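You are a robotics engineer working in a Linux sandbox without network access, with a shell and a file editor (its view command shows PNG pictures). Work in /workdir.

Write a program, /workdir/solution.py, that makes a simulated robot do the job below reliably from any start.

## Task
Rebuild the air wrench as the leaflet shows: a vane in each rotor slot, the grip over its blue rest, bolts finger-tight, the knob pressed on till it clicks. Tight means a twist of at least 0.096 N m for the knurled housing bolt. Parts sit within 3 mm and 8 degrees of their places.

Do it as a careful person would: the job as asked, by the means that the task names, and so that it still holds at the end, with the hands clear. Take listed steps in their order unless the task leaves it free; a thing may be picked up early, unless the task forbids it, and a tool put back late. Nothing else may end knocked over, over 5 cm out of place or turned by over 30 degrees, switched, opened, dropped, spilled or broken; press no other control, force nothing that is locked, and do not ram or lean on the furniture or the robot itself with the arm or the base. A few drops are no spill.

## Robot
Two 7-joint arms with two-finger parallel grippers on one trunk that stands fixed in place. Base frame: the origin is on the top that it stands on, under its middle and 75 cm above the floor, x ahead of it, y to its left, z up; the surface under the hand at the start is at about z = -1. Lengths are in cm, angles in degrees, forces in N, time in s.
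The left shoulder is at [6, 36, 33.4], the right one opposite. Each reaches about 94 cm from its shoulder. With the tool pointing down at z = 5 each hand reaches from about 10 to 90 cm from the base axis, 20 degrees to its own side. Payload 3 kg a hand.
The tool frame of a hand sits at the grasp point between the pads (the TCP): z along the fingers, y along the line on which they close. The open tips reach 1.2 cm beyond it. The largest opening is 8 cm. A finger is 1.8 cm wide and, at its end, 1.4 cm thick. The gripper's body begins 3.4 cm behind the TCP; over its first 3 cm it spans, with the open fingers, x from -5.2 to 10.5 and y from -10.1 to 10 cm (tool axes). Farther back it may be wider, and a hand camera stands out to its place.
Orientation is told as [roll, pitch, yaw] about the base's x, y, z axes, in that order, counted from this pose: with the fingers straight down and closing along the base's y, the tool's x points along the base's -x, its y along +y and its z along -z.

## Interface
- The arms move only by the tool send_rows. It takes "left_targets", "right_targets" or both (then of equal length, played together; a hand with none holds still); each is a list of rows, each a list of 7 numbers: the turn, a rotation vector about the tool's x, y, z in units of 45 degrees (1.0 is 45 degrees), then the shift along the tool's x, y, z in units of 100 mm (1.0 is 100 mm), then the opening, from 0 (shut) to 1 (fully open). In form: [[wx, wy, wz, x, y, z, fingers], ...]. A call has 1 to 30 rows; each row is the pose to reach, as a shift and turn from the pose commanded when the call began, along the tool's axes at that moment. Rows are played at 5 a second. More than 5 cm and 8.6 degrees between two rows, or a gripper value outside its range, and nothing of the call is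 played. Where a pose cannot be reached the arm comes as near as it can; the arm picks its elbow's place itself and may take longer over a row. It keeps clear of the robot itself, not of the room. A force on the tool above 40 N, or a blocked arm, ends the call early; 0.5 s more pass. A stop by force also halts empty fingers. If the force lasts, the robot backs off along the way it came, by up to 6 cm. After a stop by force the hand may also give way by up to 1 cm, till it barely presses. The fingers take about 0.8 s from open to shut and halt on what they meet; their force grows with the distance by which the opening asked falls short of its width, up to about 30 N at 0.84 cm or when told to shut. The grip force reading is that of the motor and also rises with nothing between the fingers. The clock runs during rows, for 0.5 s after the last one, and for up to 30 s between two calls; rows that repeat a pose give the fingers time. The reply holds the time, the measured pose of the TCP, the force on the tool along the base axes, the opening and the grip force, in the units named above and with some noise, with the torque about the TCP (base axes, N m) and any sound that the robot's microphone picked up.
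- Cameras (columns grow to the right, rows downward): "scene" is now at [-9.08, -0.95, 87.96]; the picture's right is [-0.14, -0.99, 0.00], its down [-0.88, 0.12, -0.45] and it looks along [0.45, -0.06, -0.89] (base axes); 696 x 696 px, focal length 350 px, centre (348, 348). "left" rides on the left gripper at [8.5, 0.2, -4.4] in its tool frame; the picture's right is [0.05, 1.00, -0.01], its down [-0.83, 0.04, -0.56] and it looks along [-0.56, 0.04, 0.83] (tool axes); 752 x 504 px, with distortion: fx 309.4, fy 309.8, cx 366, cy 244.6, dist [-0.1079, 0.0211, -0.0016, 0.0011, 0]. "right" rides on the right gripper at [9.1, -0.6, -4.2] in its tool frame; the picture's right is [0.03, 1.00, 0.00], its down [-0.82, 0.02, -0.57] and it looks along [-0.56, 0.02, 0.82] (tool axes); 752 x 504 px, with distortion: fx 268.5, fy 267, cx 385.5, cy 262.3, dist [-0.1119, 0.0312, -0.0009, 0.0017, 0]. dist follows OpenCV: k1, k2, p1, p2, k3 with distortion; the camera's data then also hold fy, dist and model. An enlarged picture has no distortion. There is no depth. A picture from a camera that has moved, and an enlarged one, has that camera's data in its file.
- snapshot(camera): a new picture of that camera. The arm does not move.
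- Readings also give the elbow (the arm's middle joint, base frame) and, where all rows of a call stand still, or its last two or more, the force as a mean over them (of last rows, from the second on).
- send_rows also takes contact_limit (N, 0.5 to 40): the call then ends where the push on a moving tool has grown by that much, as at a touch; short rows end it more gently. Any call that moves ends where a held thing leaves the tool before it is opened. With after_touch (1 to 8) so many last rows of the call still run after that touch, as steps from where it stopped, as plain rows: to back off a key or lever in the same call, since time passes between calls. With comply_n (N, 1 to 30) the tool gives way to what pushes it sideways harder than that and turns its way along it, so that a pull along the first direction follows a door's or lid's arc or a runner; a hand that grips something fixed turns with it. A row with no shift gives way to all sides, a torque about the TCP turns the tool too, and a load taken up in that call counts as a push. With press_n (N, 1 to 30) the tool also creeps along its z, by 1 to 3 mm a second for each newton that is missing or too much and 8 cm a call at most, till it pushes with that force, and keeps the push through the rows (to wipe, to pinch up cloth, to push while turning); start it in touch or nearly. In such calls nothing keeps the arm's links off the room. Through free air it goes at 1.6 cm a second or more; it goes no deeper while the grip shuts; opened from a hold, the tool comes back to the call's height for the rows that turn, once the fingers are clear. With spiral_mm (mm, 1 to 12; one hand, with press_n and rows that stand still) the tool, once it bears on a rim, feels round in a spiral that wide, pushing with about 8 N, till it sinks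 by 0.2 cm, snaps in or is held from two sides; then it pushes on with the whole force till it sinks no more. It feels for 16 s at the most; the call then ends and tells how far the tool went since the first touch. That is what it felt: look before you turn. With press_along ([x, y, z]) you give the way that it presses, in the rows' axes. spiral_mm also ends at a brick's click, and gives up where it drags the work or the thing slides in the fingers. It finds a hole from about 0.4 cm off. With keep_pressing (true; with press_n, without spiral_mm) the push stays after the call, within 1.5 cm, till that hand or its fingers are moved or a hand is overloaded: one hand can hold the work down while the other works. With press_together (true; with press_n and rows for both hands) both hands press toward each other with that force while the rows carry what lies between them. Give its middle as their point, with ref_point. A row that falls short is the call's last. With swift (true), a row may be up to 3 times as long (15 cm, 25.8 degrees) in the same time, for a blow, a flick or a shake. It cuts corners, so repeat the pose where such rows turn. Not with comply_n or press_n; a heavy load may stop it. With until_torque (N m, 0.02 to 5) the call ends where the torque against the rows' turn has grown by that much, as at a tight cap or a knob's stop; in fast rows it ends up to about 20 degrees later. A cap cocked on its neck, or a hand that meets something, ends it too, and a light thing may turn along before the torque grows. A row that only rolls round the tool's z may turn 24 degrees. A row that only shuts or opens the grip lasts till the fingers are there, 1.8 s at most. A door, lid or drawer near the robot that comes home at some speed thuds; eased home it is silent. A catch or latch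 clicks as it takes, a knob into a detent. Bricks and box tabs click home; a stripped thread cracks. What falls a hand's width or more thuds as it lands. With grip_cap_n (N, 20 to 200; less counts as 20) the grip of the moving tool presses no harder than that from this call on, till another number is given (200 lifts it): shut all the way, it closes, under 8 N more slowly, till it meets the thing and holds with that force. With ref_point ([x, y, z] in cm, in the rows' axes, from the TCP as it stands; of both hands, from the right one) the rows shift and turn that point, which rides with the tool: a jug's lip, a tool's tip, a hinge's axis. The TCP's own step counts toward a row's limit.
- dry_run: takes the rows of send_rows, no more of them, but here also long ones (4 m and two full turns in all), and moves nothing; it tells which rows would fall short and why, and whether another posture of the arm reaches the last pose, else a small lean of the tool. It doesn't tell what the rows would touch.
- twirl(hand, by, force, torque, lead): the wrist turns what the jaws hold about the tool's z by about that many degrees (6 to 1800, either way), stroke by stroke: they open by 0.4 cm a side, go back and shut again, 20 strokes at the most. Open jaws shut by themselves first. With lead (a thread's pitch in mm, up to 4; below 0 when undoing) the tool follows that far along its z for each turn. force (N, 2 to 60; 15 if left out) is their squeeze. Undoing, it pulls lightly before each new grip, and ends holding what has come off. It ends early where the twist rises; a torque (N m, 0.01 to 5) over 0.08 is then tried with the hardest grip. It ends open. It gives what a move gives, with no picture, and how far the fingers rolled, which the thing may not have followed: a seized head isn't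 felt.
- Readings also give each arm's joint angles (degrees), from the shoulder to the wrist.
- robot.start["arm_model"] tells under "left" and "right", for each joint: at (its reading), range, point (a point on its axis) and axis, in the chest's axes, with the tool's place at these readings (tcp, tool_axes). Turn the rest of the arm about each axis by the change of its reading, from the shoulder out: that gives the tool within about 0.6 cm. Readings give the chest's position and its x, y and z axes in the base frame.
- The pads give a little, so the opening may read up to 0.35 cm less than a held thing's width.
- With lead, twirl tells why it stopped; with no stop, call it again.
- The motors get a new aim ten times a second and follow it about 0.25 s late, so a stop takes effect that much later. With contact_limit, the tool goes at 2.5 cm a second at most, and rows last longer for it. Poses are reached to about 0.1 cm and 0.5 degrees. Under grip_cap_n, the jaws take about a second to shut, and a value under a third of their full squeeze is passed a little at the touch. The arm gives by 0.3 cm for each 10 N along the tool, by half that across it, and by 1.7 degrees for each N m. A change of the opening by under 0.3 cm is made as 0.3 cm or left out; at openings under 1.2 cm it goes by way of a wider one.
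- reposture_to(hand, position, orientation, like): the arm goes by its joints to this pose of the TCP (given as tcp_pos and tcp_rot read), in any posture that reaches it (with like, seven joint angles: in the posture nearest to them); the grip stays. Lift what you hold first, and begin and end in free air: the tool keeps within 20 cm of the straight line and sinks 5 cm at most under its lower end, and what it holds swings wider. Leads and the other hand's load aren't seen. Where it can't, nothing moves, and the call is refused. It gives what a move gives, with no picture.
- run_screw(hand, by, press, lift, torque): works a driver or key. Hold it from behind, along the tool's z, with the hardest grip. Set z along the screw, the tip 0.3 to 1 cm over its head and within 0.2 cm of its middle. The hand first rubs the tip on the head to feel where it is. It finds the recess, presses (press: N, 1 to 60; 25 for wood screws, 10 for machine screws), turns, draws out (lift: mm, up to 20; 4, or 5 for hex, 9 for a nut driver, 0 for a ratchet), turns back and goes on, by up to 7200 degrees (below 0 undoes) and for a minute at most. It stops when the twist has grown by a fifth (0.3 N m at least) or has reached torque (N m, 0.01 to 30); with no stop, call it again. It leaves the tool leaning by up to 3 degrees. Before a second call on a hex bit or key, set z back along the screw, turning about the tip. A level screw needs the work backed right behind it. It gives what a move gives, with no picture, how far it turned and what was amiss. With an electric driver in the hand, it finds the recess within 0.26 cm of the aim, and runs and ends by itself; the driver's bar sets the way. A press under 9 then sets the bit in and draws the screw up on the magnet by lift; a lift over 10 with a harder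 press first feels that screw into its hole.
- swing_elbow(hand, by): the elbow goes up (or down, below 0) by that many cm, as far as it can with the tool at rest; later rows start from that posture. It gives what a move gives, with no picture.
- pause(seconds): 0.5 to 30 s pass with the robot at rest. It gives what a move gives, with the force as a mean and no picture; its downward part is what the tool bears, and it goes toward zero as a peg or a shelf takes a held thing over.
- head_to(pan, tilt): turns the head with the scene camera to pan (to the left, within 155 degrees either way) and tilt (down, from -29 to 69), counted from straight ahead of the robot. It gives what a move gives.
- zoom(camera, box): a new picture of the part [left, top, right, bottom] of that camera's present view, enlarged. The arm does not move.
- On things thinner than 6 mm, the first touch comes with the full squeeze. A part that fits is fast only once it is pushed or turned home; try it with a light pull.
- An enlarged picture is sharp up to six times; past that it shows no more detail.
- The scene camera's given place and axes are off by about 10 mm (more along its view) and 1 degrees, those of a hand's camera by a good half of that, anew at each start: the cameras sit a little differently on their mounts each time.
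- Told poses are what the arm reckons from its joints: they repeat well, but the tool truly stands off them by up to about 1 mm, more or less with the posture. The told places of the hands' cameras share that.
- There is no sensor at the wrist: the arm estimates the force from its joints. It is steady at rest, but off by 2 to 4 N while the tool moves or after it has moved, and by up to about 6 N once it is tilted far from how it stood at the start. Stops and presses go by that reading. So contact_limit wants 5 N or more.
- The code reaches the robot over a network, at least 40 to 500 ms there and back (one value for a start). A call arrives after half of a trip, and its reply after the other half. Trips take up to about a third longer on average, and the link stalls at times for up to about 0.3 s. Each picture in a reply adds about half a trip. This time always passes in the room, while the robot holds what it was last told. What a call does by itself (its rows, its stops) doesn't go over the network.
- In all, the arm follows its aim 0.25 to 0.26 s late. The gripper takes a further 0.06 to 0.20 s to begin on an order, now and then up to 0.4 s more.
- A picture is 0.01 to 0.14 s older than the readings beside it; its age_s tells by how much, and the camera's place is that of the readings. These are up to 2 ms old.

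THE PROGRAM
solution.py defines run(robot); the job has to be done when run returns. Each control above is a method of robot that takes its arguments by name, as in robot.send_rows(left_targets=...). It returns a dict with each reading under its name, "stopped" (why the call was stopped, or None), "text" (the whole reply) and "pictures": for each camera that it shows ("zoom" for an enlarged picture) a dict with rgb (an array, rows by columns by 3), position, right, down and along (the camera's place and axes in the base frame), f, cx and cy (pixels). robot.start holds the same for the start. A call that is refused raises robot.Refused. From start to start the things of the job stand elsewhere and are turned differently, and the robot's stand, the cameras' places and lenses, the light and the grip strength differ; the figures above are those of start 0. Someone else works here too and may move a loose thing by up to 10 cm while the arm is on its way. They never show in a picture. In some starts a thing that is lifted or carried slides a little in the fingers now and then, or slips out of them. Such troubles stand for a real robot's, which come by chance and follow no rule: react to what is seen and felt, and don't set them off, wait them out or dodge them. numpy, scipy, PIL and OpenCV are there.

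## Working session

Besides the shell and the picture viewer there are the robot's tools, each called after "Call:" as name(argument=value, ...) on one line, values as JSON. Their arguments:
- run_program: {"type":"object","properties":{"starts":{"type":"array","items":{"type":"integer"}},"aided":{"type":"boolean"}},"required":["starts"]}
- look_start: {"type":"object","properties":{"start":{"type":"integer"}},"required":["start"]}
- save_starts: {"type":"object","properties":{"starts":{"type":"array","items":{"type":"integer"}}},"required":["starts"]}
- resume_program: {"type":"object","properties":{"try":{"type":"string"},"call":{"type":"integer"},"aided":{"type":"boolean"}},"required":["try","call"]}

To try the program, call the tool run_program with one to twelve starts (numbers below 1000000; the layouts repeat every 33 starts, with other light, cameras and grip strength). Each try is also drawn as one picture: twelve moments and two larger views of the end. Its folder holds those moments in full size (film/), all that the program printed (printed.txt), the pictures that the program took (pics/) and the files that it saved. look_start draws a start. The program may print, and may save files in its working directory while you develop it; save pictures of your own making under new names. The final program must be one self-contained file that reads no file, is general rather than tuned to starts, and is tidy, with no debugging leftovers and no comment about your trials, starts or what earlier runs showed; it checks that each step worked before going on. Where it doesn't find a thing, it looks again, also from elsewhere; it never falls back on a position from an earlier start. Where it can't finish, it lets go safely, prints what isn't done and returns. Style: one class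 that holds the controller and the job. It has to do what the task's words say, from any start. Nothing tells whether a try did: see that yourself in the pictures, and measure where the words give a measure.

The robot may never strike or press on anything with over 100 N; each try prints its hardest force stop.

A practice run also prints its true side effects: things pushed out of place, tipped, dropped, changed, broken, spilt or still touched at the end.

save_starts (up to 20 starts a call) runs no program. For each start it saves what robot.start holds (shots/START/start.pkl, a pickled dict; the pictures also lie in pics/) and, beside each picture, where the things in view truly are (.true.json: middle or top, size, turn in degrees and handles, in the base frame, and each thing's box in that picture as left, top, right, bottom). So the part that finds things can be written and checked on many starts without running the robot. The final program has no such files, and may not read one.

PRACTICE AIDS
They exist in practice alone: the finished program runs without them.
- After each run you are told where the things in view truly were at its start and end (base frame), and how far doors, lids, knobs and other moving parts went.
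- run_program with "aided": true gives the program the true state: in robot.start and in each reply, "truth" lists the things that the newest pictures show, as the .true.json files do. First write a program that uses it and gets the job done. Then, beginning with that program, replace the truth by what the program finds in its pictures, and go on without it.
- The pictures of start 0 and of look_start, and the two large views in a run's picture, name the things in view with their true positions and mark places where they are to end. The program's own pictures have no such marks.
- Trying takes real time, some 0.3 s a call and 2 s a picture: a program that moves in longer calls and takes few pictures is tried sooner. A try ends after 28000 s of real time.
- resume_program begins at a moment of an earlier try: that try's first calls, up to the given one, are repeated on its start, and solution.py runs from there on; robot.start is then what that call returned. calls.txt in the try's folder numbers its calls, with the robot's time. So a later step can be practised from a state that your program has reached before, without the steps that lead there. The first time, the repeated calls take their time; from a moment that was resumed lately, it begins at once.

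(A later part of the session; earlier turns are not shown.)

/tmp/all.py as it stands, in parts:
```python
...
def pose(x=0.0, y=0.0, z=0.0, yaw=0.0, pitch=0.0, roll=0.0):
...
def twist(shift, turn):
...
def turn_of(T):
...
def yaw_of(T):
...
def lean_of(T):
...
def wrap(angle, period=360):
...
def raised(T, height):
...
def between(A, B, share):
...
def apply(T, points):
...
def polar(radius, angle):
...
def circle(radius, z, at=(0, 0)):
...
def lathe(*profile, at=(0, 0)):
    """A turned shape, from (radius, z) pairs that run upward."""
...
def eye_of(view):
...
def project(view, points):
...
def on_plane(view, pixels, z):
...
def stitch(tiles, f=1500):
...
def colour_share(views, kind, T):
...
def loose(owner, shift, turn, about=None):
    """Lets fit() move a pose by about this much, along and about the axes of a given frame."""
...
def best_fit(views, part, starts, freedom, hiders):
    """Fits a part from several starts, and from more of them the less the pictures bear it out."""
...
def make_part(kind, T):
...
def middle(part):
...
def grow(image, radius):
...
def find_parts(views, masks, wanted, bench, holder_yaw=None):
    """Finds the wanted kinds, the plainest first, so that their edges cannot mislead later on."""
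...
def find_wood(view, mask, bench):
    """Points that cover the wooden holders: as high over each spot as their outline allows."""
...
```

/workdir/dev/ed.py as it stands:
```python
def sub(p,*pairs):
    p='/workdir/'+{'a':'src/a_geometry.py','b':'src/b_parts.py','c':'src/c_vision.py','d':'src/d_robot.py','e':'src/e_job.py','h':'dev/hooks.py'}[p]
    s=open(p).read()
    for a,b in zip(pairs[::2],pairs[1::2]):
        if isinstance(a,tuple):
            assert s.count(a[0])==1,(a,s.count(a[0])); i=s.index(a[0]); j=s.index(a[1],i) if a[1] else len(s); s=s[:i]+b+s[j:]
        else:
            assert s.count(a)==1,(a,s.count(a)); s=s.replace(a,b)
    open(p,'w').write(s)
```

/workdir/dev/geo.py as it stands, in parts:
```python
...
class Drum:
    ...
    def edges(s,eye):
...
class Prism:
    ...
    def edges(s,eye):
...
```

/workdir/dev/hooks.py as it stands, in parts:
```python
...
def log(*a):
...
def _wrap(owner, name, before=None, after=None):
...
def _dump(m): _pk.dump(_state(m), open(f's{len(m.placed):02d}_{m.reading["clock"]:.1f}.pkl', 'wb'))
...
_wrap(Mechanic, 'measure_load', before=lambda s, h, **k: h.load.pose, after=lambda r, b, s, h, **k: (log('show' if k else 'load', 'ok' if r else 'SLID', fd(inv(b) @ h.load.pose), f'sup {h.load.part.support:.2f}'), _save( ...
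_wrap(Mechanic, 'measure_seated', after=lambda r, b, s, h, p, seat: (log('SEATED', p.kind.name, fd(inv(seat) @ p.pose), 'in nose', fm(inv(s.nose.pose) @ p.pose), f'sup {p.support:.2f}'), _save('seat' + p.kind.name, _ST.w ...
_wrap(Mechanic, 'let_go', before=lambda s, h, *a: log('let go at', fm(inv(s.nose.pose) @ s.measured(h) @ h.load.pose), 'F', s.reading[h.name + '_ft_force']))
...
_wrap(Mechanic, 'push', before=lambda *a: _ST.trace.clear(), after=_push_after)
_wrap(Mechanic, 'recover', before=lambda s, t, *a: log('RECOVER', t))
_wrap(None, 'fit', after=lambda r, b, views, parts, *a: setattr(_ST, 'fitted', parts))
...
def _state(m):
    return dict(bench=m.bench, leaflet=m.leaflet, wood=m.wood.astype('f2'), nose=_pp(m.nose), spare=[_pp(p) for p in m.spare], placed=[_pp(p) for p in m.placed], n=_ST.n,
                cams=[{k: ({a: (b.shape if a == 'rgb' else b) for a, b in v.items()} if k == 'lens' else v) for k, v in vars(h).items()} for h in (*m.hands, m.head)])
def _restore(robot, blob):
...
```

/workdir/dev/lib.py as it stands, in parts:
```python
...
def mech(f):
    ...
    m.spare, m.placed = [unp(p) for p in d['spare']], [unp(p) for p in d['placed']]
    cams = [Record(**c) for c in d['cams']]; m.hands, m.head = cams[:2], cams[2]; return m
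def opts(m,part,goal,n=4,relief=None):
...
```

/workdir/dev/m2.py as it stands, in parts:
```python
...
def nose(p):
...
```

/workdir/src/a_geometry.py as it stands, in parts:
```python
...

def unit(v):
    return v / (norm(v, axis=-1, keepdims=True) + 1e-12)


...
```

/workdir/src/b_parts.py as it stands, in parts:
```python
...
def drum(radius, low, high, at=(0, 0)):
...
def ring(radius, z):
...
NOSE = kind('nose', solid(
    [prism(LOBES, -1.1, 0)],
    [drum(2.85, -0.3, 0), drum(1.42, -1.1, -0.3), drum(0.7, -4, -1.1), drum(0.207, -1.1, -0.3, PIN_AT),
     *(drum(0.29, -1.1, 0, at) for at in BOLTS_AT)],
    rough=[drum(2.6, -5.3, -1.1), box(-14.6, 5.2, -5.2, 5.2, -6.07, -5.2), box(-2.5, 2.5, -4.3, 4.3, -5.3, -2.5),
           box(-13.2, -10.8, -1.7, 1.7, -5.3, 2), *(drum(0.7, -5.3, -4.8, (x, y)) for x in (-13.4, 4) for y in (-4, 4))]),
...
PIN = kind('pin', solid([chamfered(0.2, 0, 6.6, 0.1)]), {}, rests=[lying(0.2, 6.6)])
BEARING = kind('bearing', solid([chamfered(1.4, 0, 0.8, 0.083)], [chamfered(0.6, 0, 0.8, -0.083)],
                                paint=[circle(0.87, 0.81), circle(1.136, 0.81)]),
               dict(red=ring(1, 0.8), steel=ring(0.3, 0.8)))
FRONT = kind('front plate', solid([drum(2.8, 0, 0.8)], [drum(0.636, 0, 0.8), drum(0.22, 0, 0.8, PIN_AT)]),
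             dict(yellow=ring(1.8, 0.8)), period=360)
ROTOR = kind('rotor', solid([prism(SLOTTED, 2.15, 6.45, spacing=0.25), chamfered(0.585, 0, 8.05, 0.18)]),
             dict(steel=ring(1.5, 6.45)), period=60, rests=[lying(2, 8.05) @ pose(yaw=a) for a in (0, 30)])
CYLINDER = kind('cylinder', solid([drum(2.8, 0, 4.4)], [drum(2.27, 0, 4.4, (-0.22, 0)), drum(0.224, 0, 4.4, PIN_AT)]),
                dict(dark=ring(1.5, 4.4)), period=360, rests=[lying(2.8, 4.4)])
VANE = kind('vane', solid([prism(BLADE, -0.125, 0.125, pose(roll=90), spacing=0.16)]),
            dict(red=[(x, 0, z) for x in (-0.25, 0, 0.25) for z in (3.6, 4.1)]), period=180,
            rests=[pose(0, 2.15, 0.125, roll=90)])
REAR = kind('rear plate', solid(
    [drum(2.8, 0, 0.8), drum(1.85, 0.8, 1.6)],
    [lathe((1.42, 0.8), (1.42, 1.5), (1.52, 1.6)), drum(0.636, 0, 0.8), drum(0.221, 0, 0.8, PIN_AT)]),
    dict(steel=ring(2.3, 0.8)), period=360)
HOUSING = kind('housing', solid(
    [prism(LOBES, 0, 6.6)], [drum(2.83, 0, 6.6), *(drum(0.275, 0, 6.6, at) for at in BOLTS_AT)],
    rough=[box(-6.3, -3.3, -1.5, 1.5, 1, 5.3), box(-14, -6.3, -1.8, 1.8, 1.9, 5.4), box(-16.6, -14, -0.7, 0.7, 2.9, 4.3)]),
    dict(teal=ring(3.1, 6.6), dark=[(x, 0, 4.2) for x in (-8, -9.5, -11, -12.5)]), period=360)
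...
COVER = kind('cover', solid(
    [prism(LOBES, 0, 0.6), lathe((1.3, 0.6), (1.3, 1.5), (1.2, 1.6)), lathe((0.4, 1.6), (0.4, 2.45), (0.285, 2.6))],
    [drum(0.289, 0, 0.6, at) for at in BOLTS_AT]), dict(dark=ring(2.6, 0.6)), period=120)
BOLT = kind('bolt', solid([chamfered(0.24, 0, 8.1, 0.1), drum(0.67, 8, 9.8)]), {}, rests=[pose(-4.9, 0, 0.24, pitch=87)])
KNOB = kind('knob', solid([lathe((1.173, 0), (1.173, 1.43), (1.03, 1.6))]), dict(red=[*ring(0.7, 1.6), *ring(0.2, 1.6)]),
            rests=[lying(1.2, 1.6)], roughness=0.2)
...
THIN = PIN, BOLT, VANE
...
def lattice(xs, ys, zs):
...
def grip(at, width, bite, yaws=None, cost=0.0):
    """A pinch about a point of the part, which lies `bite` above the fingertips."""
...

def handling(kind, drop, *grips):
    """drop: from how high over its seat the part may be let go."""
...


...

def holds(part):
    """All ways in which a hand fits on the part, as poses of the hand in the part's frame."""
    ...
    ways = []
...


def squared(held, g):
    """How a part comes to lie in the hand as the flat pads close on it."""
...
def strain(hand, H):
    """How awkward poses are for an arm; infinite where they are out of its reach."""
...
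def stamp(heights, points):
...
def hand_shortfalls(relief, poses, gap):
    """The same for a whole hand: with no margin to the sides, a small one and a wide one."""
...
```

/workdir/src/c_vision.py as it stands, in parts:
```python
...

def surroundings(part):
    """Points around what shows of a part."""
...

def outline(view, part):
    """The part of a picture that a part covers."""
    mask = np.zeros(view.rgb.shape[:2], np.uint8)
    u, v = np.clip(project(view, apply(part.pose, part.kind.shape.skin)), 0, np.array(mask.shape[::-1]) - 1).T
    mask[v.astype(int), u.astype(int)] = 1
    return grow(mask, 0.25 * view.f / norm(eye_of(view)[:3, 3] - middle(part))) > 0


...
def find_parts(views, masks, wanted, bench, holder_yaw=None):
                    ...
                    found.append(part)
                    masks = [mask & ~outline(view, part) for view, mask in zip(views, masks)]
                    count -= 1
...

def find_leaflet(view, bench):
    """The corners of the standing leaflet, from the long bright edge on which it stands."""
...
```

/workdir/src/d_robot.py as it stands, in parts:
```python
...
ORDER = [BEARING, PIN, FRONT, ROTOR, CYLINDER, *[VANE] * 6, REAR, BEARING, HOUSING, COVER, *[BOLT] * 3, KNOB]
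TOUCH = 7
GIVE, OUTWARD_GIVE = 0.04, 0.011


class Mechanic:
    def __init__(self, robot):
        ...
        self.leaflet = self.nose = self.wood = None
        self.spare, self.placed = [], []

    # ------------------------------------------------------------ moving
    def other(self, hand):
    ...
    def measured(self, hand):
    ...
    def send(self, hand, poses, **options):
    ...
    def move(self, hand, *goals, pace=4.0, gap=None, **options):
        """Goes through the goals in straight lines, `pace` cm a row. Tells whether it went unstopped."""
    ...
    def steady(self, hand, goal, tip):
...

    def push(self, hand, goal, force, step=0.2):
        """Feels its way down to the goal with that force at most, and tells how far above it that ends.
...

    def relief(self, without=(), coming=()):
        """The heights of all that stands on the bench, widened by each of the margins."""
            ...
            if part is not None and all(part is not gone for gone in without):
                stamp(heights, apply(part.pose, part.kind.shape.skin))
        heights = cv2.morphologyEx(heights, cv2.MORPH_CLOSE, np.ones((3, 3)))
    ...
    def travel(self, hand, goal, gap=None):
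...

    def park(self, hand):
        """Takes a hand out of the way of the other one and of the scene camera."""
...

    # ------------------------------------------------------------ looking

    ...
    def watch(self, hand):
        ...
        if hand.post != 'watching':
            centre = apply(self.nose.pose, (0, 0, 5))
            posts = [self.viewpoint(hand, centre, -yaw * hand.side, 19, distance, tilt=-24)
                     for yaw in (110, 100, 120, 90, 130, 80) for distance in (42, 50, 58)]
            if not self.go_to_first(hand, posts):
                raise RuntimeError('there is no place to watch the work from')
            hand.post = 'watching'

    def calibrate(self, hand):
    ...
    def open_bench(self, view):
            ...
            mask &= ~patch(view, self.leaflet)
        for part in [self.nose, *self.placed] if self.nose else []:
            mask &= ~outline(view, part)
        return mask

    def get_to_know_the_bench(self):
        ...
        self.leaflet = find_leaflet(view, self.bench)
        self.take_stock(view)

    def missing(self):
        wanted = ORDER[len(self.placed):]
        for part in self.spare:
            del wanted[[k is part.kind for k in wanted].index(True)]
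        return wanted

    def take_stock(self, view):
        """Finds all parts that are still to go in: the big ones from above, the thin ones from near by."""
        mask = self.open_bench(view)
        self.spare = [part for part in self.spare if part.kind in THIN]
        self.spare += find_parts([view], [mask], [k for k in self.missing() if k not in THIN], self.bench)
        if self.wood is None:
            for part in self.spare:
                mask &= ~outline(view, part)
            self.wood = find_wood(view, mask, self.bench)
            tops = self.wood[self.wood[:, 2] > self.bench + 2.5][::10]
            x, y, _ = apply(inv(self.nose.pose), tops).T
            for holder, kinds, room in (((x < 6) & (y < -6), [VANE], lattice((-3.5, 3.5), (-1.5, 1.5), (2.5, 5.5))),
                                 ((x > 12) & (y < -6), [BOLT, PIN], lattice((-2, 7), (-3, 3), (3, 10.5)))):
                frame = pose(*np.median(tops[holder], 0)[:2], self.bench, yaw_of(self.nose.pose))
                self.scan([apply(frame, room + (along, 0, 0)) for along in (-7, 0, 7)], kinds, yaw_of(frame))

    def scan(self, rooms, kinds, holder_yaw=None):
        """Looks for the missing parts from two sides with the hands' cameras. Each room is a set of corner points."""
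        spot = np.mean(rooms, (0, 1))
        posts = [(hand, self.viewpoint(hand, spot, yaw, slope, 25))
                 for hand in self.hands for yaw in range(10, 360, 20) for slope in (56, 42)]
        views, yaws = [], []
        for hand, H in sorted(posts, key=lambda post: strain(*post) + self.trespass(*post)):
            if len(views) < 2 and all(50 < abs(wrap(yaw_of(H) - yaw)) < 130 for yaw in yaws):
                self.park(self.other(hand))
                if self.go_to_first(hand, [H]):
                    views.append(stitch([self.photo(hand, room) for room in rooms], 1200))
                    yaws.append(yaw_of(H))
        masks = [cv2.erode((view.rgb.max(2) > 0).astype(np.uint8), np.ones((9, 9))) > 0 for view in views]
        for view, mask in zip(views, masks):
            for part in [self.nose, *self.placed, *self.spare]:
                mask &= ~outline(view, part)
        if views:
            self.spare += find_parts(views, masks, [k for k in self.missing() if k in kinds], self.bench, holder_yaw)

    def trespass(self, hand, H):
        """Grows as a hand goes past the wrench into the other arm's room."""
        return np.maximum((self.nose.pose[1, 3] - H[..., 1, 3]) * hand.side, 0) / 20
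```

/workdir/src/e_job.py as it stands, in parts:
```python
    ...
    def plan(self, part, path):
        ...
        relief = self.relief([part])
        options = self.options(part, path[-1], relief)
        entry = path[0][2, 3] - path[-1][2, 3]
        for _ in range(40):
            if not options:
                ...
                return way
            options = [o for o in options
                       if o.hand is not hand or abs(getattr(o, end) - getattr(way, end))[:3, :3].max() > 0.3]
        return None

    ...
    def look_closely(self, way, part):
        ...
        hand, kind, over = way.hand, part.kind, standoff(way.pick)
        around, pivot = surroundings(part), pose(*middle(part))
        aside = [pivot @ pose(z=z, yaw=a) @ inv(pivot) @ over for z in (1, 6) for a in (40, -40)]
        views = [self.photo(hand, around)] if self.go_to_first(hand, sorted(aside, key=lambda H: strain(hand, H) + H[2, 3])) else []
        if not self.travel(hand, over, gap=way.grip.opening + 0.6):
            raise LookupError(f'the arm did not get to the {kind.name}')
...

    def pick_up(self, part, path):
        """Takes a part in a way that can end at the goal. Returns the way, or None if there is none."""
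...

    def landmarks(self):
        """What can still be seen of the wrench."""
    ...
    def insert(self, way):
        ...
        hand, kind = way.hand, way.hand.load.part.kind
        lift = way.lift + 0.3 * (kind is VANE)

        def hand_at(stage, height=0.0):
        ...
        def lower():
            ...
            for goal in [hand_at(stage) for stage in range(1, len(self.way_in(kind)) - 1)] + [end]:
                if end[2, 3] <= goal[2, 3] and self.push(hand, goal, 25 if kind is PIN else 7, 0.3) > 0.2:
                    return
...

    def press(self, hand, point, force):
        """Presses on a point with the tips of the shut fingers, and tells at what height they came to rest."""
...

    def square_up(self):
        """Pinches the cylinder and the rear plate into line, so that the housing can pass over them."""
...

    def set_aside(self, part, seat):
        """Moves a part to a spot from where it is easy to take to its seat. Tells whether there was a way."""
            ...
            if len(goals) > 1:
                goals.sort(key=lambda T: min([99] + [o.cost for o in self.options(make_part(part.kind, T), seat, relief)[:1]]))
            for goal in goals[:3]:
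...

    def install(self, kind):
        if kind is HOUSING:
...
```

View /workdir/pics/t.png

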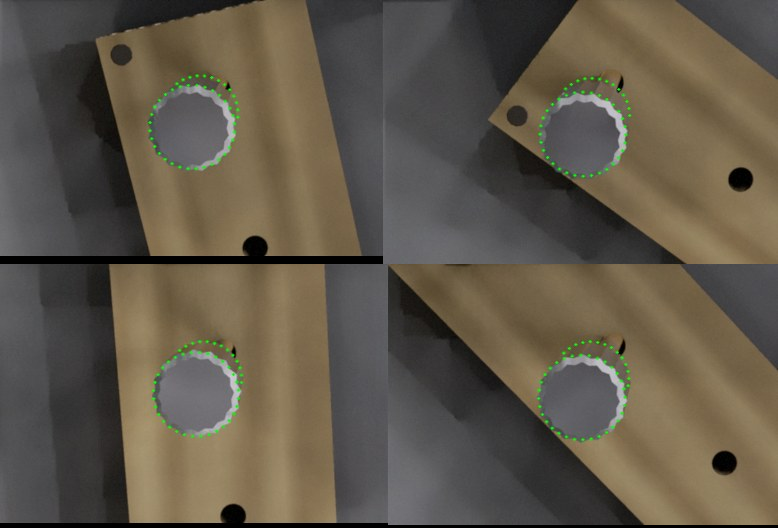

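```bash
cd /workdir/dev
python3 - <<'E'
from ed import sub
sub('b',"""drum(0.67, 8, 9.8)]), {}, rests=[pose(-4.9, 0, 0.24, pitch=87)])""","""lathe((0.67, 8), (0.67, 9.69), (0.56, 9.8))]), {},
            rests=[pose(-4.9, 0, 0.24, pitch=87)], roughness=0.15)""",
("def handling(","def holds"),'''def handling(kind, drop, rim, *grips):
    """drop: from how high over its seat the part may be let go. rim: how far off its axis it may be pressed."""
    kind.drop, kind.rim, kind.grips = drop, rim, grips


handling(PIN, 0.3, 0, grip((0, 0, 4.6), 0.4, 1.0), grip((0, 0, 5.95), 0.4, 0.75, cost=1), grip((0, 0, 4), 0.4, -0.1, cost=6))
handling(BEARING, 0.66, 0, grip((0, 0, 0.62), 2.8, 0.17))
handling(FRONT, 0.7, 1.4, grip((0, 0, 0.55), 5.6, 0.25))
handling(ROTOR, 0.3, 0, grip((0, 0, 5.6), 4, 0.8), grip((0, 0, 7.5), 1.17, 0.7, cost=0.5),
         grip((0, 0, 4.3), 4, 0.8, cost=0.5), grip((0, 0, 1.0), 1.17, 0.7, cost=1))
handling(CYLINDER, 0.3, 2.6, grip((0, 0, 3.6), 5.6, 0.8))
handling(VANE, 2.8, 0.4, *(grip((x, 0, 3.85), 0.25, 0.45, (0, 180)) for x in (-0.4, 0.4)),
         grip((0, 0, 3.6), 1, -0.15, (90, 270), cost=6))
handling(REAR, 0.3, 1.6, grip((0, 0, 1.27), 3.7, 0.33), grip((0, 0, 0.52), 5.6, 0.28, cost=0.3))
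handling(HOUSING, 1.3, 3.2, grip((-4.9, 0, 4.4), 3, 0.9, (180,), cost=2), grip((-3.05, 0, 6.1), 0.72, 0.55, (90, 270)))
handling(COVER, 0.1, 0, grip((0, 0, 1.25), 2.6, 0.38), grip((0, 0, 2.2), 0.8, 0.35, cost=1.5))
handling(BOLT, 0.5, 0, grip((0, 0, 9.0), 1.38, 0.7))
handling(KNOB, 0.7, 0, grip((0, 0, 1.0), 2.35, 0.6))


''')
sub('c',"def find_leaflet(",'''def odd_spots(view, mask, bench):
    """Places on the bench where the mask holds the most sharp edges."""
    detail = norm(cv2.GaussianBlur(view.tone, (0, 0), 1) - cv2.GaussianBlur(view.tone, (0, 0), 3), axis=2)
    busy, pixels = cv2.GaussianBlur(np.clip(detail - 8, 0, 10) * mask, (0, 0), 20), []
    for _ in range(6):
        pixels.append(cv2.minMaxLoc(busy)[3])
        cv2.circle(busy, pixels[-1], 100, 0, -1)
    return on_plane(view, np.array(pixels), bench)


def find_leaflet(''',
'''def outline(view, part):
    """The part of a picture that a part covers."""
    mask = np.zeros(view.rgb.shape[:2], np.uint8)
    u, v = np.clip(project(view, apply(part.pose, part.kind.shape.skin)), 0, np.array(mask.shape[::-1]) - 1).T
    mask[v.astype(int), u.astype(int)] = 1
    return grow(mask, 0.25 * view.f / norm(eye_of(view)[:3, 3] - middle(part))) > 0
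''','''def outline(view, points, margin=0.25):
    """The part of a picture that a close swarm of points covers."""
    mask = np.zeros(view.rgb.shape[:2], np.uint8)
    u, v = np.clip(project(view, points), 0, np.array(mask.shape[::-1]) - 1).T
    mask[v.astype(int), u.astype(int)] = 1
    return grow(mask, margin * view.f / norm(eye_of(view)[:3, 3] - points.mean(0))) > 0
''',
"~outline(view, part) for","~outline(view, skin(part)) for",
"def surroundings(part):",'''def skin(part):
    return apply(part.pose, part.kind.shape.skin)


def surroundings(part):''')
sub('d',"        self.spare, self.placed = [], []\n","""        self.spare, self.placed, self.lost, self.tight = [], [], [], []
        self.holders, self.tried_ways, self.tried_posts = [], [], []
""",
("    def push(self","    def relief"),'''    def push(self, hand, goal, force, step=0.2, wiggles=()):
        """Feels its way down to the goal with that force at most, and tells how far above it that ends.

        The arm is springy, so its lag tells the force. Under load it also gives outward, which the aim makes up for.
        Where it is held up, it goes round in small circles of the given radii.
        """
        start, inward, wiggles = hand.aim, unit(hand.shoulder[:2] - goal[:2, 3]), list(wiggles)
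        depth, sunk, gone = start[2, 3] - goal[2, 3], 0.0, 0.0
        while gone < depth - 0.06:
            if sunk - gone < force * GIVE:
                load = max(sunk - gone - 0.04, 0) / GIVE
                sunk += np.clip(min(depth - gone, (force - load) * GIVE + 0.1), 0.1, step)
                aim = pose(*inward * load * OUTWARD_GIVE) @ between(start, goal, min(gone + step, depth) / depth)
                aim[2, 3] = start[2, 3] - sunk
                self.send(hand, [aim, aim])
            elif wiggles and gone < depth - 0.18:
                radius, centre = wiggles.pop(0), pose(*aim[:3, 3])
                circling = [centre @ pose(*polar(radius, 90 * k), yaw=1.5 * (-1) ** k) @ inv(centre) @ aim for k in range(9)]
                self.send(hand, [*np.repeat(circling, 2, 0), aim, aim])
            else:
                break
            gone = start[2, 3] - self.measured(hand)[2, 3]
            if self.reading['stopped']:
                return depth - gone
        if sunk - gone > 0.12:
            self.send(hand, [between(start, goal, gone / depth)] * 2)
        return depth - gone

''',
"stamp(heights, apply(part.pose, part.kind.shape.skin))","stamp(heights, skin(part))",
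("    def park(self","    # ------------------------------------------------------------ looking"),'''    def park(self, hand, unwind=False):
        """Takes a hand out of the way of the other one and of the scene camera. To unwind is to take an easy posture there."""
        goal = pose(50, 52 * hand.side, 40)
        if not (hand.post == 'parked' or self.travel(hand, goal, gap=None if hand.load else 8)) or unwind:
            self.move(hand, raised(hand.aim, max(0, 30 - hand.aim[2, 3])))
            self.reading = self.robot.reposture_to(hand=hand.name, position=goal[:3, 3].tolist(), orientation=[0, 0, 0],
                                                   like=[20 * hand.side, -10, 0, 120, 0, 65, -20 * hand.side])
            hand.aim = self.measured(hand)
        hand.post = 'parked'

''',
"""            if not self.go_to_first(hand, posts):
                raise RuntimeError('there is no place to watch the work from')
""","""            if not self.go_to_first(hand, posts):
                self.park(hand, unwind=True)
                self.go_to_first(hand, posts)
""",
"""        for part in [self.nose, *self.placed] if self.nose else []:
            mask &= ~outline(view, part)
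""","""        for part in [self.nose, *self.placed, *self.spare] if self.nose else []:
            mask &= ~outline(view, skin(part))
""",
("    def take_stock","    def trespass"),'''    def take_stock(self, view):
        """Finds from above the bigger parts that are still to go in."""
        known = [part for part in self.spare if part.kind not in THIN]
        self.spare = [part for part in self.spare if part.kind in THIN]
        mask = self.open_bench(view)
        for part in self.lost:
            if part.score < 0.38:
                mask &= ~outline(view, skin(part))
        self.spare += find_parts([view], [mask], [k for k in self.missing() if k not in THIN], self.bench)
        for part in known:
            if part.kind in self.missing() and all(norm(middle(part) - middle(other)) > 2.5 for other in self.spare):
                self.spare.append(part)

    def find_holders(self, view):
        """Finds the wooden holders beside the wrench, and from near by the thin parts that stand in them."""
        self.wood = find_wood(view, self.open_bench(view), self.bench)
        tops = self.wood[self.wood[:, 2] > self.bench + 2.5][::10]
        x, y, _ = apply(inv(self.nose.pose), tops).T
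        for holder, kinds, room in (((x < 6) & (y < -6), [VANE], lattice((-3.5, 3.5), (-1.5, 1.5), (2.5, 5.5))),
                                    ((x > 12) & (y < -6), [BOLT, PIN], lattice((-2, 7), (-3, 3), (3, 10.5)))):
            if holder.any():
                frame = pose(*np.median(tops[holder], 0)[:2], self.bench, yaw_of(self.nose.pose))
                self.holders.append(([apply(frame, room + (along, 0, 0)) for along in (-7, 0, 7)], kinds, yaw_of(frame)))
                self.scan(*self.holders[-1])

    def scan(self, rooms, kinds, holder_yaw=None):
        """Looks for missing parts from two new sides with the hands' cameras. Each room is a set of corner points."""
        spot = np.mean(rooms, (0, 1))
        posts = [(hand, self.viewpoint(hand, spot, yaw, slope, 25))
                 for hand in self.hands for yaw in range(10, 360, 20) for slope in (56, 42)]
        posts.sort(key=lambda post: strain(*post) + self.trespass(*post) + 2 * sum(alike(post[1], H) for H in self.tried_posts))
        views, yaws = [], []
        for hand, H in posts:
            if len(views) < 2 and all(50 < abs(wrap(yaw_of(H) - yaw)) < 130 for yaw in yaws) and np.isfinite(strain(hand, H)):
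                self.park(self.other(hand))
                if self.go_to_first(hand, [H]):
                    views.append(stitch([self.photo(hand, room) for room in rooms], 1200 if len(rooms) > 1 else 800))
                    yaws.append(yaw_of(H))
                    self.tried_posts.append(H)
        masks = [cv2.erode((view.rgb.max(2) > 0).astype(np.uint8), np.ones((9, 9))) > 0 for view in views]
        for view, mask in zip(views, masks):
            for part in [self.nose, *self.placed, *self.spare]:
                mask &= ~outline(view, skin(part))
        if views:
            self.spare += find_parts(views, masks, [k for k in self.missing() if k in kinds], self.bench, holder_yaw)

    def look_for(self, kind):
        """Searches for a missing part: from above, in its holder, where it was, where things look odd, then all over."""
        view = self.overview()
        self.take_stock(view)
        last = [middle(part) * (1, 1, 0) + (0, 0, self.bench) for part in [self.nose, *self.lost] if part.kind in (NOSE, kind)][-1]
        odd = odd_spots(view, self.open_bench(view) & ~outline(view, self.wood, 1.2), self.bench)
        grid = sorted(lattice(np.arange(8, 66, 11), np.arange(-55, 56, 11), self.bench), key=lambda spot: norm(spot - last))
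        room = lattice((-7, 7), (-7, 7), (0, 3))
        for place in [h for h in self.holders if kind in h[1]] + [([spot + room], [kind]) for spot in (odd[0], last, *odd[1:], *grid)]:
            if kind in self.missing():
                self.scan(*place)
        if kind in self.missing():
            raise RuntimeError(f'a {kind.name} cannot be found')

''',
"""        self.take_stock(view)

    def missing""","""        self.take_stock(view)
        self.find_holders(view)

    def missing""",
"del wanted[[k is part.kind for k in wanted].index(True)]","wanted.remove(part.kind)")
sub('a',"def unit(v):",'''def alike(A, B):
    return abs(A - B)[:3, :3].max() < 0.35 and norm((A - B)[:3, 3]) < 10


def unit(v):''')
sub('e',
"""        options = self.options(part, path[-1], relief)
""","""        options = self.options(part, path[-1], relief)
        options.sort(key=lambda o: o.cost + 2 * sum(o.hand is way.hand and alike(o.pick, way.pick) for way in self.tried_ways))
""",
("            options = [o for o in options\n","        return None"),"            options = [o for o in options if o.hand is not hand or not alike(getattr(o, end), getattr(way, end))]\n",
("        around, pivot = surroundings","        if not self.travel(hand, over"),"""        around, spot = surroundings(part), apply(part.pose, way.grip.at)
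        aside = [self.viewpoint(hand, spot, yaw_of(over) + a, 54, distance) for distance in (15, 22) for a in (45, -45, 0)]
        aside.sort(key=lambda H: strain(hand, H) + H[2, 3] / 2 + 9 * alike(H, over))
        views = [self.photo(hand, around)] if self.go_to_first(hand, aside) else []
""",
("    def pick_up(self","    def landmarks"),'''    def lose(self, part, what):
        self.spare = [p for p in self.spare if p is not part]
        self.lost.append(part)
        raise LookupError(f'the {part.kind.name} {what}')

    def pick_up(self, part, path):
        """Takes a part in a way that can end on the path. Returns the way, or None if there is none."""
        for _ in range(3):
            way = self.plan(part, path)
            if way is None:
                return None
            hand, g = way.hand, way.grip
            self.tried_ways.append(way)
            if not self.look_closely(way, part):
                self.lose(part, 'is not where it was')
            grasp = part.pose @ way.hold
            change = inv(way.pick) @ grasp
            relief = self.relief([part])
            shortfall = max(hand_shortfalls(relief, grasp, g.opening)[0], 0)
            if norm(change[:3, 3]) < 0.8 and norm(turn_of(change)) < 8 and shortfall < 0.25:
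                break
            self.tried_ways.pop()
        else:
            raise LookupError(f'the {part.kind.name} cannot be made out')
        roomy = hand_shortfalls(relief, grasp, g.opening + 0.6)[1] < shortfall + 0.05
        self.move(hand, raised(grasp, 2.5), gap=g.opening + 0.6 * roomy, pace=2)
        if not self.still_there(hand, part):
            self.lose(part, 'has been moved')
        if not self.move(hand, grasp, pace=0.5, contact_limit=TOUCH) and hand.aim[2, 3] > grasp[2, 3] + 0.15:
            self.lose(part, 'was touched on the way down')
        if part.kind.height < 1 or part.kind is ROTOR:
            self.steady(hand, grasp, grasp[:3, 3])
        self.move(hand, hand.aim, gap=0)
        hand.load = Record(part=part, pose=squared(inv(self.measured(hand)) @ part.pose, g), grip=g, home=part.pose)
        self.check_grip(hand)
        self.move(hand, raised(hand.aim, 1), raised(hand.aim, 4), pace=1)
        self.check_grip(hand)
        return way

    def holding(self, hand):
        gap, width = self.reading[hand.name + '_finger_gap'], hand.load.grip.width
        return max(0.1, width - 0.5) < gap < width + 0.3

    def check_grip(self, hand):
        if not self.holding(hand):
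            part = hand.load.part
            self.let_go(hand)
            self.lose(part, 'is not in the fingers')

''',
"self.push(hand, goal, 25 if kind is PIN else 7, 0.3) > 0.2","self.push(hand, goal, force, 0.3, wiggles=(0.12, 0.2)) > 0.2",
"        lift = way.lift + 0.3 * (kind is VANE)\n","        lift, force = way.lift + 0.3 * (kind is VANE), 25 if kind is PIN else 10 if kind in (HOUSING, KNOB) else 6\n",
("    def press(self","    def square_up"),'''    def press(self, hand, part, seat, force):
        """Presses a part toward its seat with the tips of the shut fingers, where it stands highest."""
        points = apply(part.pose, ring(part.kind.rim, part.kind.height)[::2 if part.kind.rim else 99])
        top = seat[2, 3] + part.kind.height
        poses = np.array([pose(x, y, z + 1.2, yaw_of(hand.aim) + a) for x, y, z in points for a in range(0, 360, 30)])
        costs = self.awkwardness(raised(poses, top + 1.2 - poses[:, 2, 3]), self.relief([part]), 0, 0.2)[0][int(hand is self.hands[1])]
        costs += norm((poses - hand.aim)[:, :3, 0], axis=1) - 20 * poses[:, 2, 3]
        H = poses[costs.argmin()]
        if np.isfinite(costs.min()) and self.travel(hand, raised(H, 4), gap=0):
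            self.move(hand, raised(H, 0.5), pace=2)
            self.push(hand, raised(H, top + 0.8 - H[2, 3]), force, 0.25)
            self.move(hand, raised(H, 5), pace=2)
            self.move(hand, hand.aim, gap=5)

    def measure_seated(self, hand, part, seat):
        """Looks at a part that was let go, and tells whether it sits in its seat."""
        kind, released = part.kind, part.pose
        part.pose = seat
        views, hiders, _ = self.look_at_work(hand, part)
        starts = [raised(seat, height) for height in np.arange(0, max(released[2, 3] - seat[2, 3], 0) + 0.6, 0.4)]
        best_fit(views, part, starts, loose(part, (0, 0, 0.2), 0.7) if kind in (PIN, BOLT) else loose(part, 0.2, 3), hiders)
        if part.support < 0.2 or colour_share(views[:1], kind, part.pose) < 0.05 * (kind is not VANE):
            self.lose(part, 'is not at its seat')
        x, y, z = middle(part) - middle(make_part(kind, seat))
        seated = np.hypot(x, y) < 0.45 and z < 0.16 and lean_of(part.pose) < (6 if kind in (VANE, KNOB, PIN) else 3)
        if seated and kind not in (*THIN, ROTOR):
            part.pose = pose(*middle(part)[:2], seat[2, 3], yaw_of(part.pose))
        return seated

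''',
("    def install(self, kind):",None),'''    def make_room(self):
        """Moves away the parts that would be hard to get at once the wrench has grown."""
        stack, wrench = make_part(CYLINDER, raised(self.nose.pose, 2.2)), make_part(HOUSING, raised(self.nose.pose, 1))
        left = sorted(self.spare, key=lambda p: norm(middle(p) - middle(stack)))
        gone = []
        for number, kind in list(enumerate(ORDER))[len(self.placed):]:
            for part in [p for p in left if p.kind is kind and all(p is not g for g in gone)][:1]:
                gone.append(part)
                if number > len(self.placed) and kind not in THIN and norm(middle(part) - middle(stack)) < 30:
                    relief = self.relief(gone, [wrench if kind in (COVER, KNOB) else stack])
                    if self.ease(part, relief) > 6:
                        self.set_aside(part)

    def fetch(self, kind):
        """Takes up a part of this kind, if need be after moving it or its neighbours."""
        if kind in self.missing():
            self.look_for(kind)
        path = self.way_in(kind)
        for _ in range(4):
            parts = sorted((p for p in self.spare if p.kind is kind), key=lambda p: norm(middle(p) - path[0][:3, 3]))
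            for part in parts:
                way = self.pick_up(part, path)
                if way:
                    return way
            near = sorted(self.spare, key=lambda p: norm(middle(p) - middle(parts[0])))
            if not any(self.set_aside(p) for p in near if norm(middle(p) - middle(parts[0])) < 20 and p.buried < self.bench):
                break
        raise LookupError(f'there is no way to take the {kind.name}')

    # ------------------------------------------------------------ the job

    def install(self, kind):
        if kind is HOUSING:
            self.square_up()
        way = self.fetch(kind)
        hand, part = way.hand, way.hand.load.part
        self.insert(way)
        for force in (28, 37, 37) if kind in (BEARING, PIN, KNOB) else (0, 12, 25):
            if force:
                self.press(hand, part, self.way_in(kind)[-1], force)
            if self.measure_seated(hand, part, self.way_in(kind)[-1]):
                self.spare = [p for p in self.spare if p is not part]
                return self.placed.append(part)
        raise LookupError(f'the {kind.name} does not sit right')

    def tighten(self, bolt):
        """Runs a bolt down, with the fingers above the cover's hub. Then it turns it on with a deep grip until it bears the twist."""
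        head, cover_top = apply(bolt.pose, (0, 0, 8.9)), self.nose.pose[2, 3] + 7.2
        x, y, _ = head - self.nose.pose[:3, 3]
        pinches = [(hand, pose(*head[:2], cover_top + 1.45, np.degrees(np.arctan2(y, x)) + a)) for hand in self.hands for a in (0, 180)]
        hand, deep = min(pinches, key=lambda pinch: 4 * strain(*pinch) + (pinch[0].post is not None))
        self.watch(self.other(hand))

        def go_to(H):
            if not self.travel(hand, raised(H, 3), gap=2.4) or not self.move(hand, H, pace=0.5, contact_limit=TOUCH):
                raise LookupError('the fingers did not get to the bolt')
            self.steady(hand, H, head)

        for _ in range(5):
            go_to(raised(deep, 1.2))
            self.reading = self.robot.twirl(hand=hand.name, by=1100, force=15, lead=BOLT_LEAD)
            hand.aim, hand.gap = self.measured(hand), 2.4
            if self.reading['stopped']:
                break
        go_to(deep)
        stops = 0
        for _ in range(8):
            self.move(hand, deep @ pose(yaw=25))
            self.move(hand, hand.aim, gap=0)
            self.send(hand, [deep @ pose(yaw=a) for a in range(23, -26, -2)], until_torque=BOLT_TWIST)
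            stops = stops + 1 if 'torque' in (self.reading['stopped'] or '') else 0
            self.move(hand, hand.aim, gap=2.4)
            if stops == 2:
                break
        self.move(hand, raised(deep, 3), raised(deep, 6), pace=1.5)
        if not self.measure_seated(hand, bolt, pose(*head[:2], cover_top - 8)) or stops < 2:
            raise LookupError('a bolt is not tight')
        self.tight.append(bolt)

    def put_back(self):
        """Empties the hands and lifts them clear."""
        for hand in self.hands:
            hand.aim = self.measured(hand)
            if hand.load:
                self.set_down(hand, hand.load.home @ inv(hand.load.pose))
            elif hand.post is None:
                self.move(hand, raised(hand.aim, 5), pace=1)

    def persist(self, step, *arguments):
        """Tries a step again and again, each time from a fresh posture and in another way."""
        self.tried_ways = []
        for attempt in range(7):
            try:
                return step(*arguments)
            except (LookupError, self.robot.Refused) as trouble:
                if attempt == 6:
                    raise RuntimeError(trouble) from trouble
            self.put_back()
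            for hand in sorted(self.hands, key=lambda hand: hand.post is None):
                self.park(hand, unwind=attempt > 0)

    def work(self):
        if self.nose is None:
            self.get_to_know_the_bench()
        for kind in ORDER[len(self.placed):]:
            if not self.placed or kind is HOUSING:
                self.persist(self.make_room)
            for bolt in self.placed[-3:] if kind is KNOB else []:
                self.persist(self.tighten, bolt)
            self.persist(self.install, kind)
        for hand in self.hands:
            self.park(hand)
''',
("    def set_aside(self","        centre = apply"),'''    def ease(self, part, relief):
        """The cost of the easiest way to bring a part over the wrench."""
        return min([99] + [way.cost for way in self.options(part, raised(self.nose.pose, 9), relief)[:1]])

    def set_aside(self, part):
        """Moves a part to a spot from where it is easy to take. Tells whether there was a way."""
        relief = self.relief([part], [make_part(HOUSING, self.nose.pose)])
''',
"min([99] + [o.cost for o in self.options(make_part(part.kind, T), seat, relief)[:1]])","self.ease(make_part(part.kind, T), relief)")
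sub('d',"GIVE, OUTWARD_GIVE = 0.04, 0.011\n","GIVE, OUTWARD_GIVE = 0.04, 0.011\nBOLT_LEAD, BOLT_TWIST = 0.8, 0.16\n")
sub('h',"_wrap(Mechanic, 'recover', before=lambda s, t, *a: log('RECOVER', t))","""def _noisy(name):
    old = getattr(Mechanic, name)
    def new(*a):
        try: return old(*a)
        except LookupError as e: log('TROUBLE', repr(e), *([] if type(e) is LookupError else [_tb.format_exc()])); raise
    setattr(Mechanic, name, new)
for _n in ('install', 'make_room', 'tighten'): _noisy(_n)
_wrap(Mechanic, 'tighten', before=lambda s, b: (log('===== tighten wall', round(_time.time() - _ST.t0)), _dump(s)))
_wrap(Mechanic, 'make_room', before=lambda s: (log('===== make room'), _dump(s)))
_wrap(Mechanic, 'set_aside', before=lambda s, p: log('ASIDE', p.kind.name))""",
"log('SEATED', p.kind.name,","log('SEATED' if r else 'NOT SEATED', p.kind.name,",
"n=_ST.n,\n","n=_ST.n, holders=[(r, [k.name for k in ks], y) for r, ks, y in m.holders],\n",
"    cams = [Record","    m.lost, m.tight, m.tried_ways, m.tried_posts = [], [], [], []; m.holders = [(r, [K[k] for k in ks], y) for r, ks, y in d.get('holders', [])]\n    cams = [Record")
E
grep -n "joint angles" ../runs/0*/log.txt | head -3; grep -rn "joint" ../runs/00[3-9]*/printed.txt | head -5 | cut -c1-250; python3 - <<'E'
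import pickle
d=pickle.load(open('/workdir/shots/0/start.pkl','rb'))
for h in ('left','right'):
    m=d['arm_model'][h]; print(h,[ (j['at'],j['range'],j['axis']) for j in (m['joints'] if 'joints' in m else [])])
E
```

```text
../runs/010_start0/log.txt:38:left_joint angles: [53.8, -36.0, -82.1, 158.6, 25.1, 54.3, -128.0]
../runs/010_start0/log.txt:47:right_joint angles: [-43.8, 15.0, 30.9, 150.9, -1.5, 22.7, -130.2]
../runs/010_start0/log.txt:61:left_joint angles: [53.8, -36.0, -82.1, 158.6, 25.1, 54.3, -128.0]
../runs/003_start0/printed.txt:10:left_joint angles: [9.4, -15.7, -1.5, 140.8, -0.5, 54.8, 8.2]
../runs/003_start0/printed.txt:18:right_joint angles: [17.3, -31.6, 17.3, 153.3, 10.4, 57.6, 6.8]
../runs/003_start0/printed.txt:20:right joints allow a turn about the tool's z of: [150.0, -270.0]
../runs/004_start0/printed.txt:10:left_joint angles: [9.4, -15.6, -1.5, 140.8, -0.5, 54.8, 8.2]
../runs/004_start0/printed.txt:18:right_joint angles: [17.4, -31.7, 17.3, 153.3, 10.3, 57.5, 6.6]
left []
right []
```

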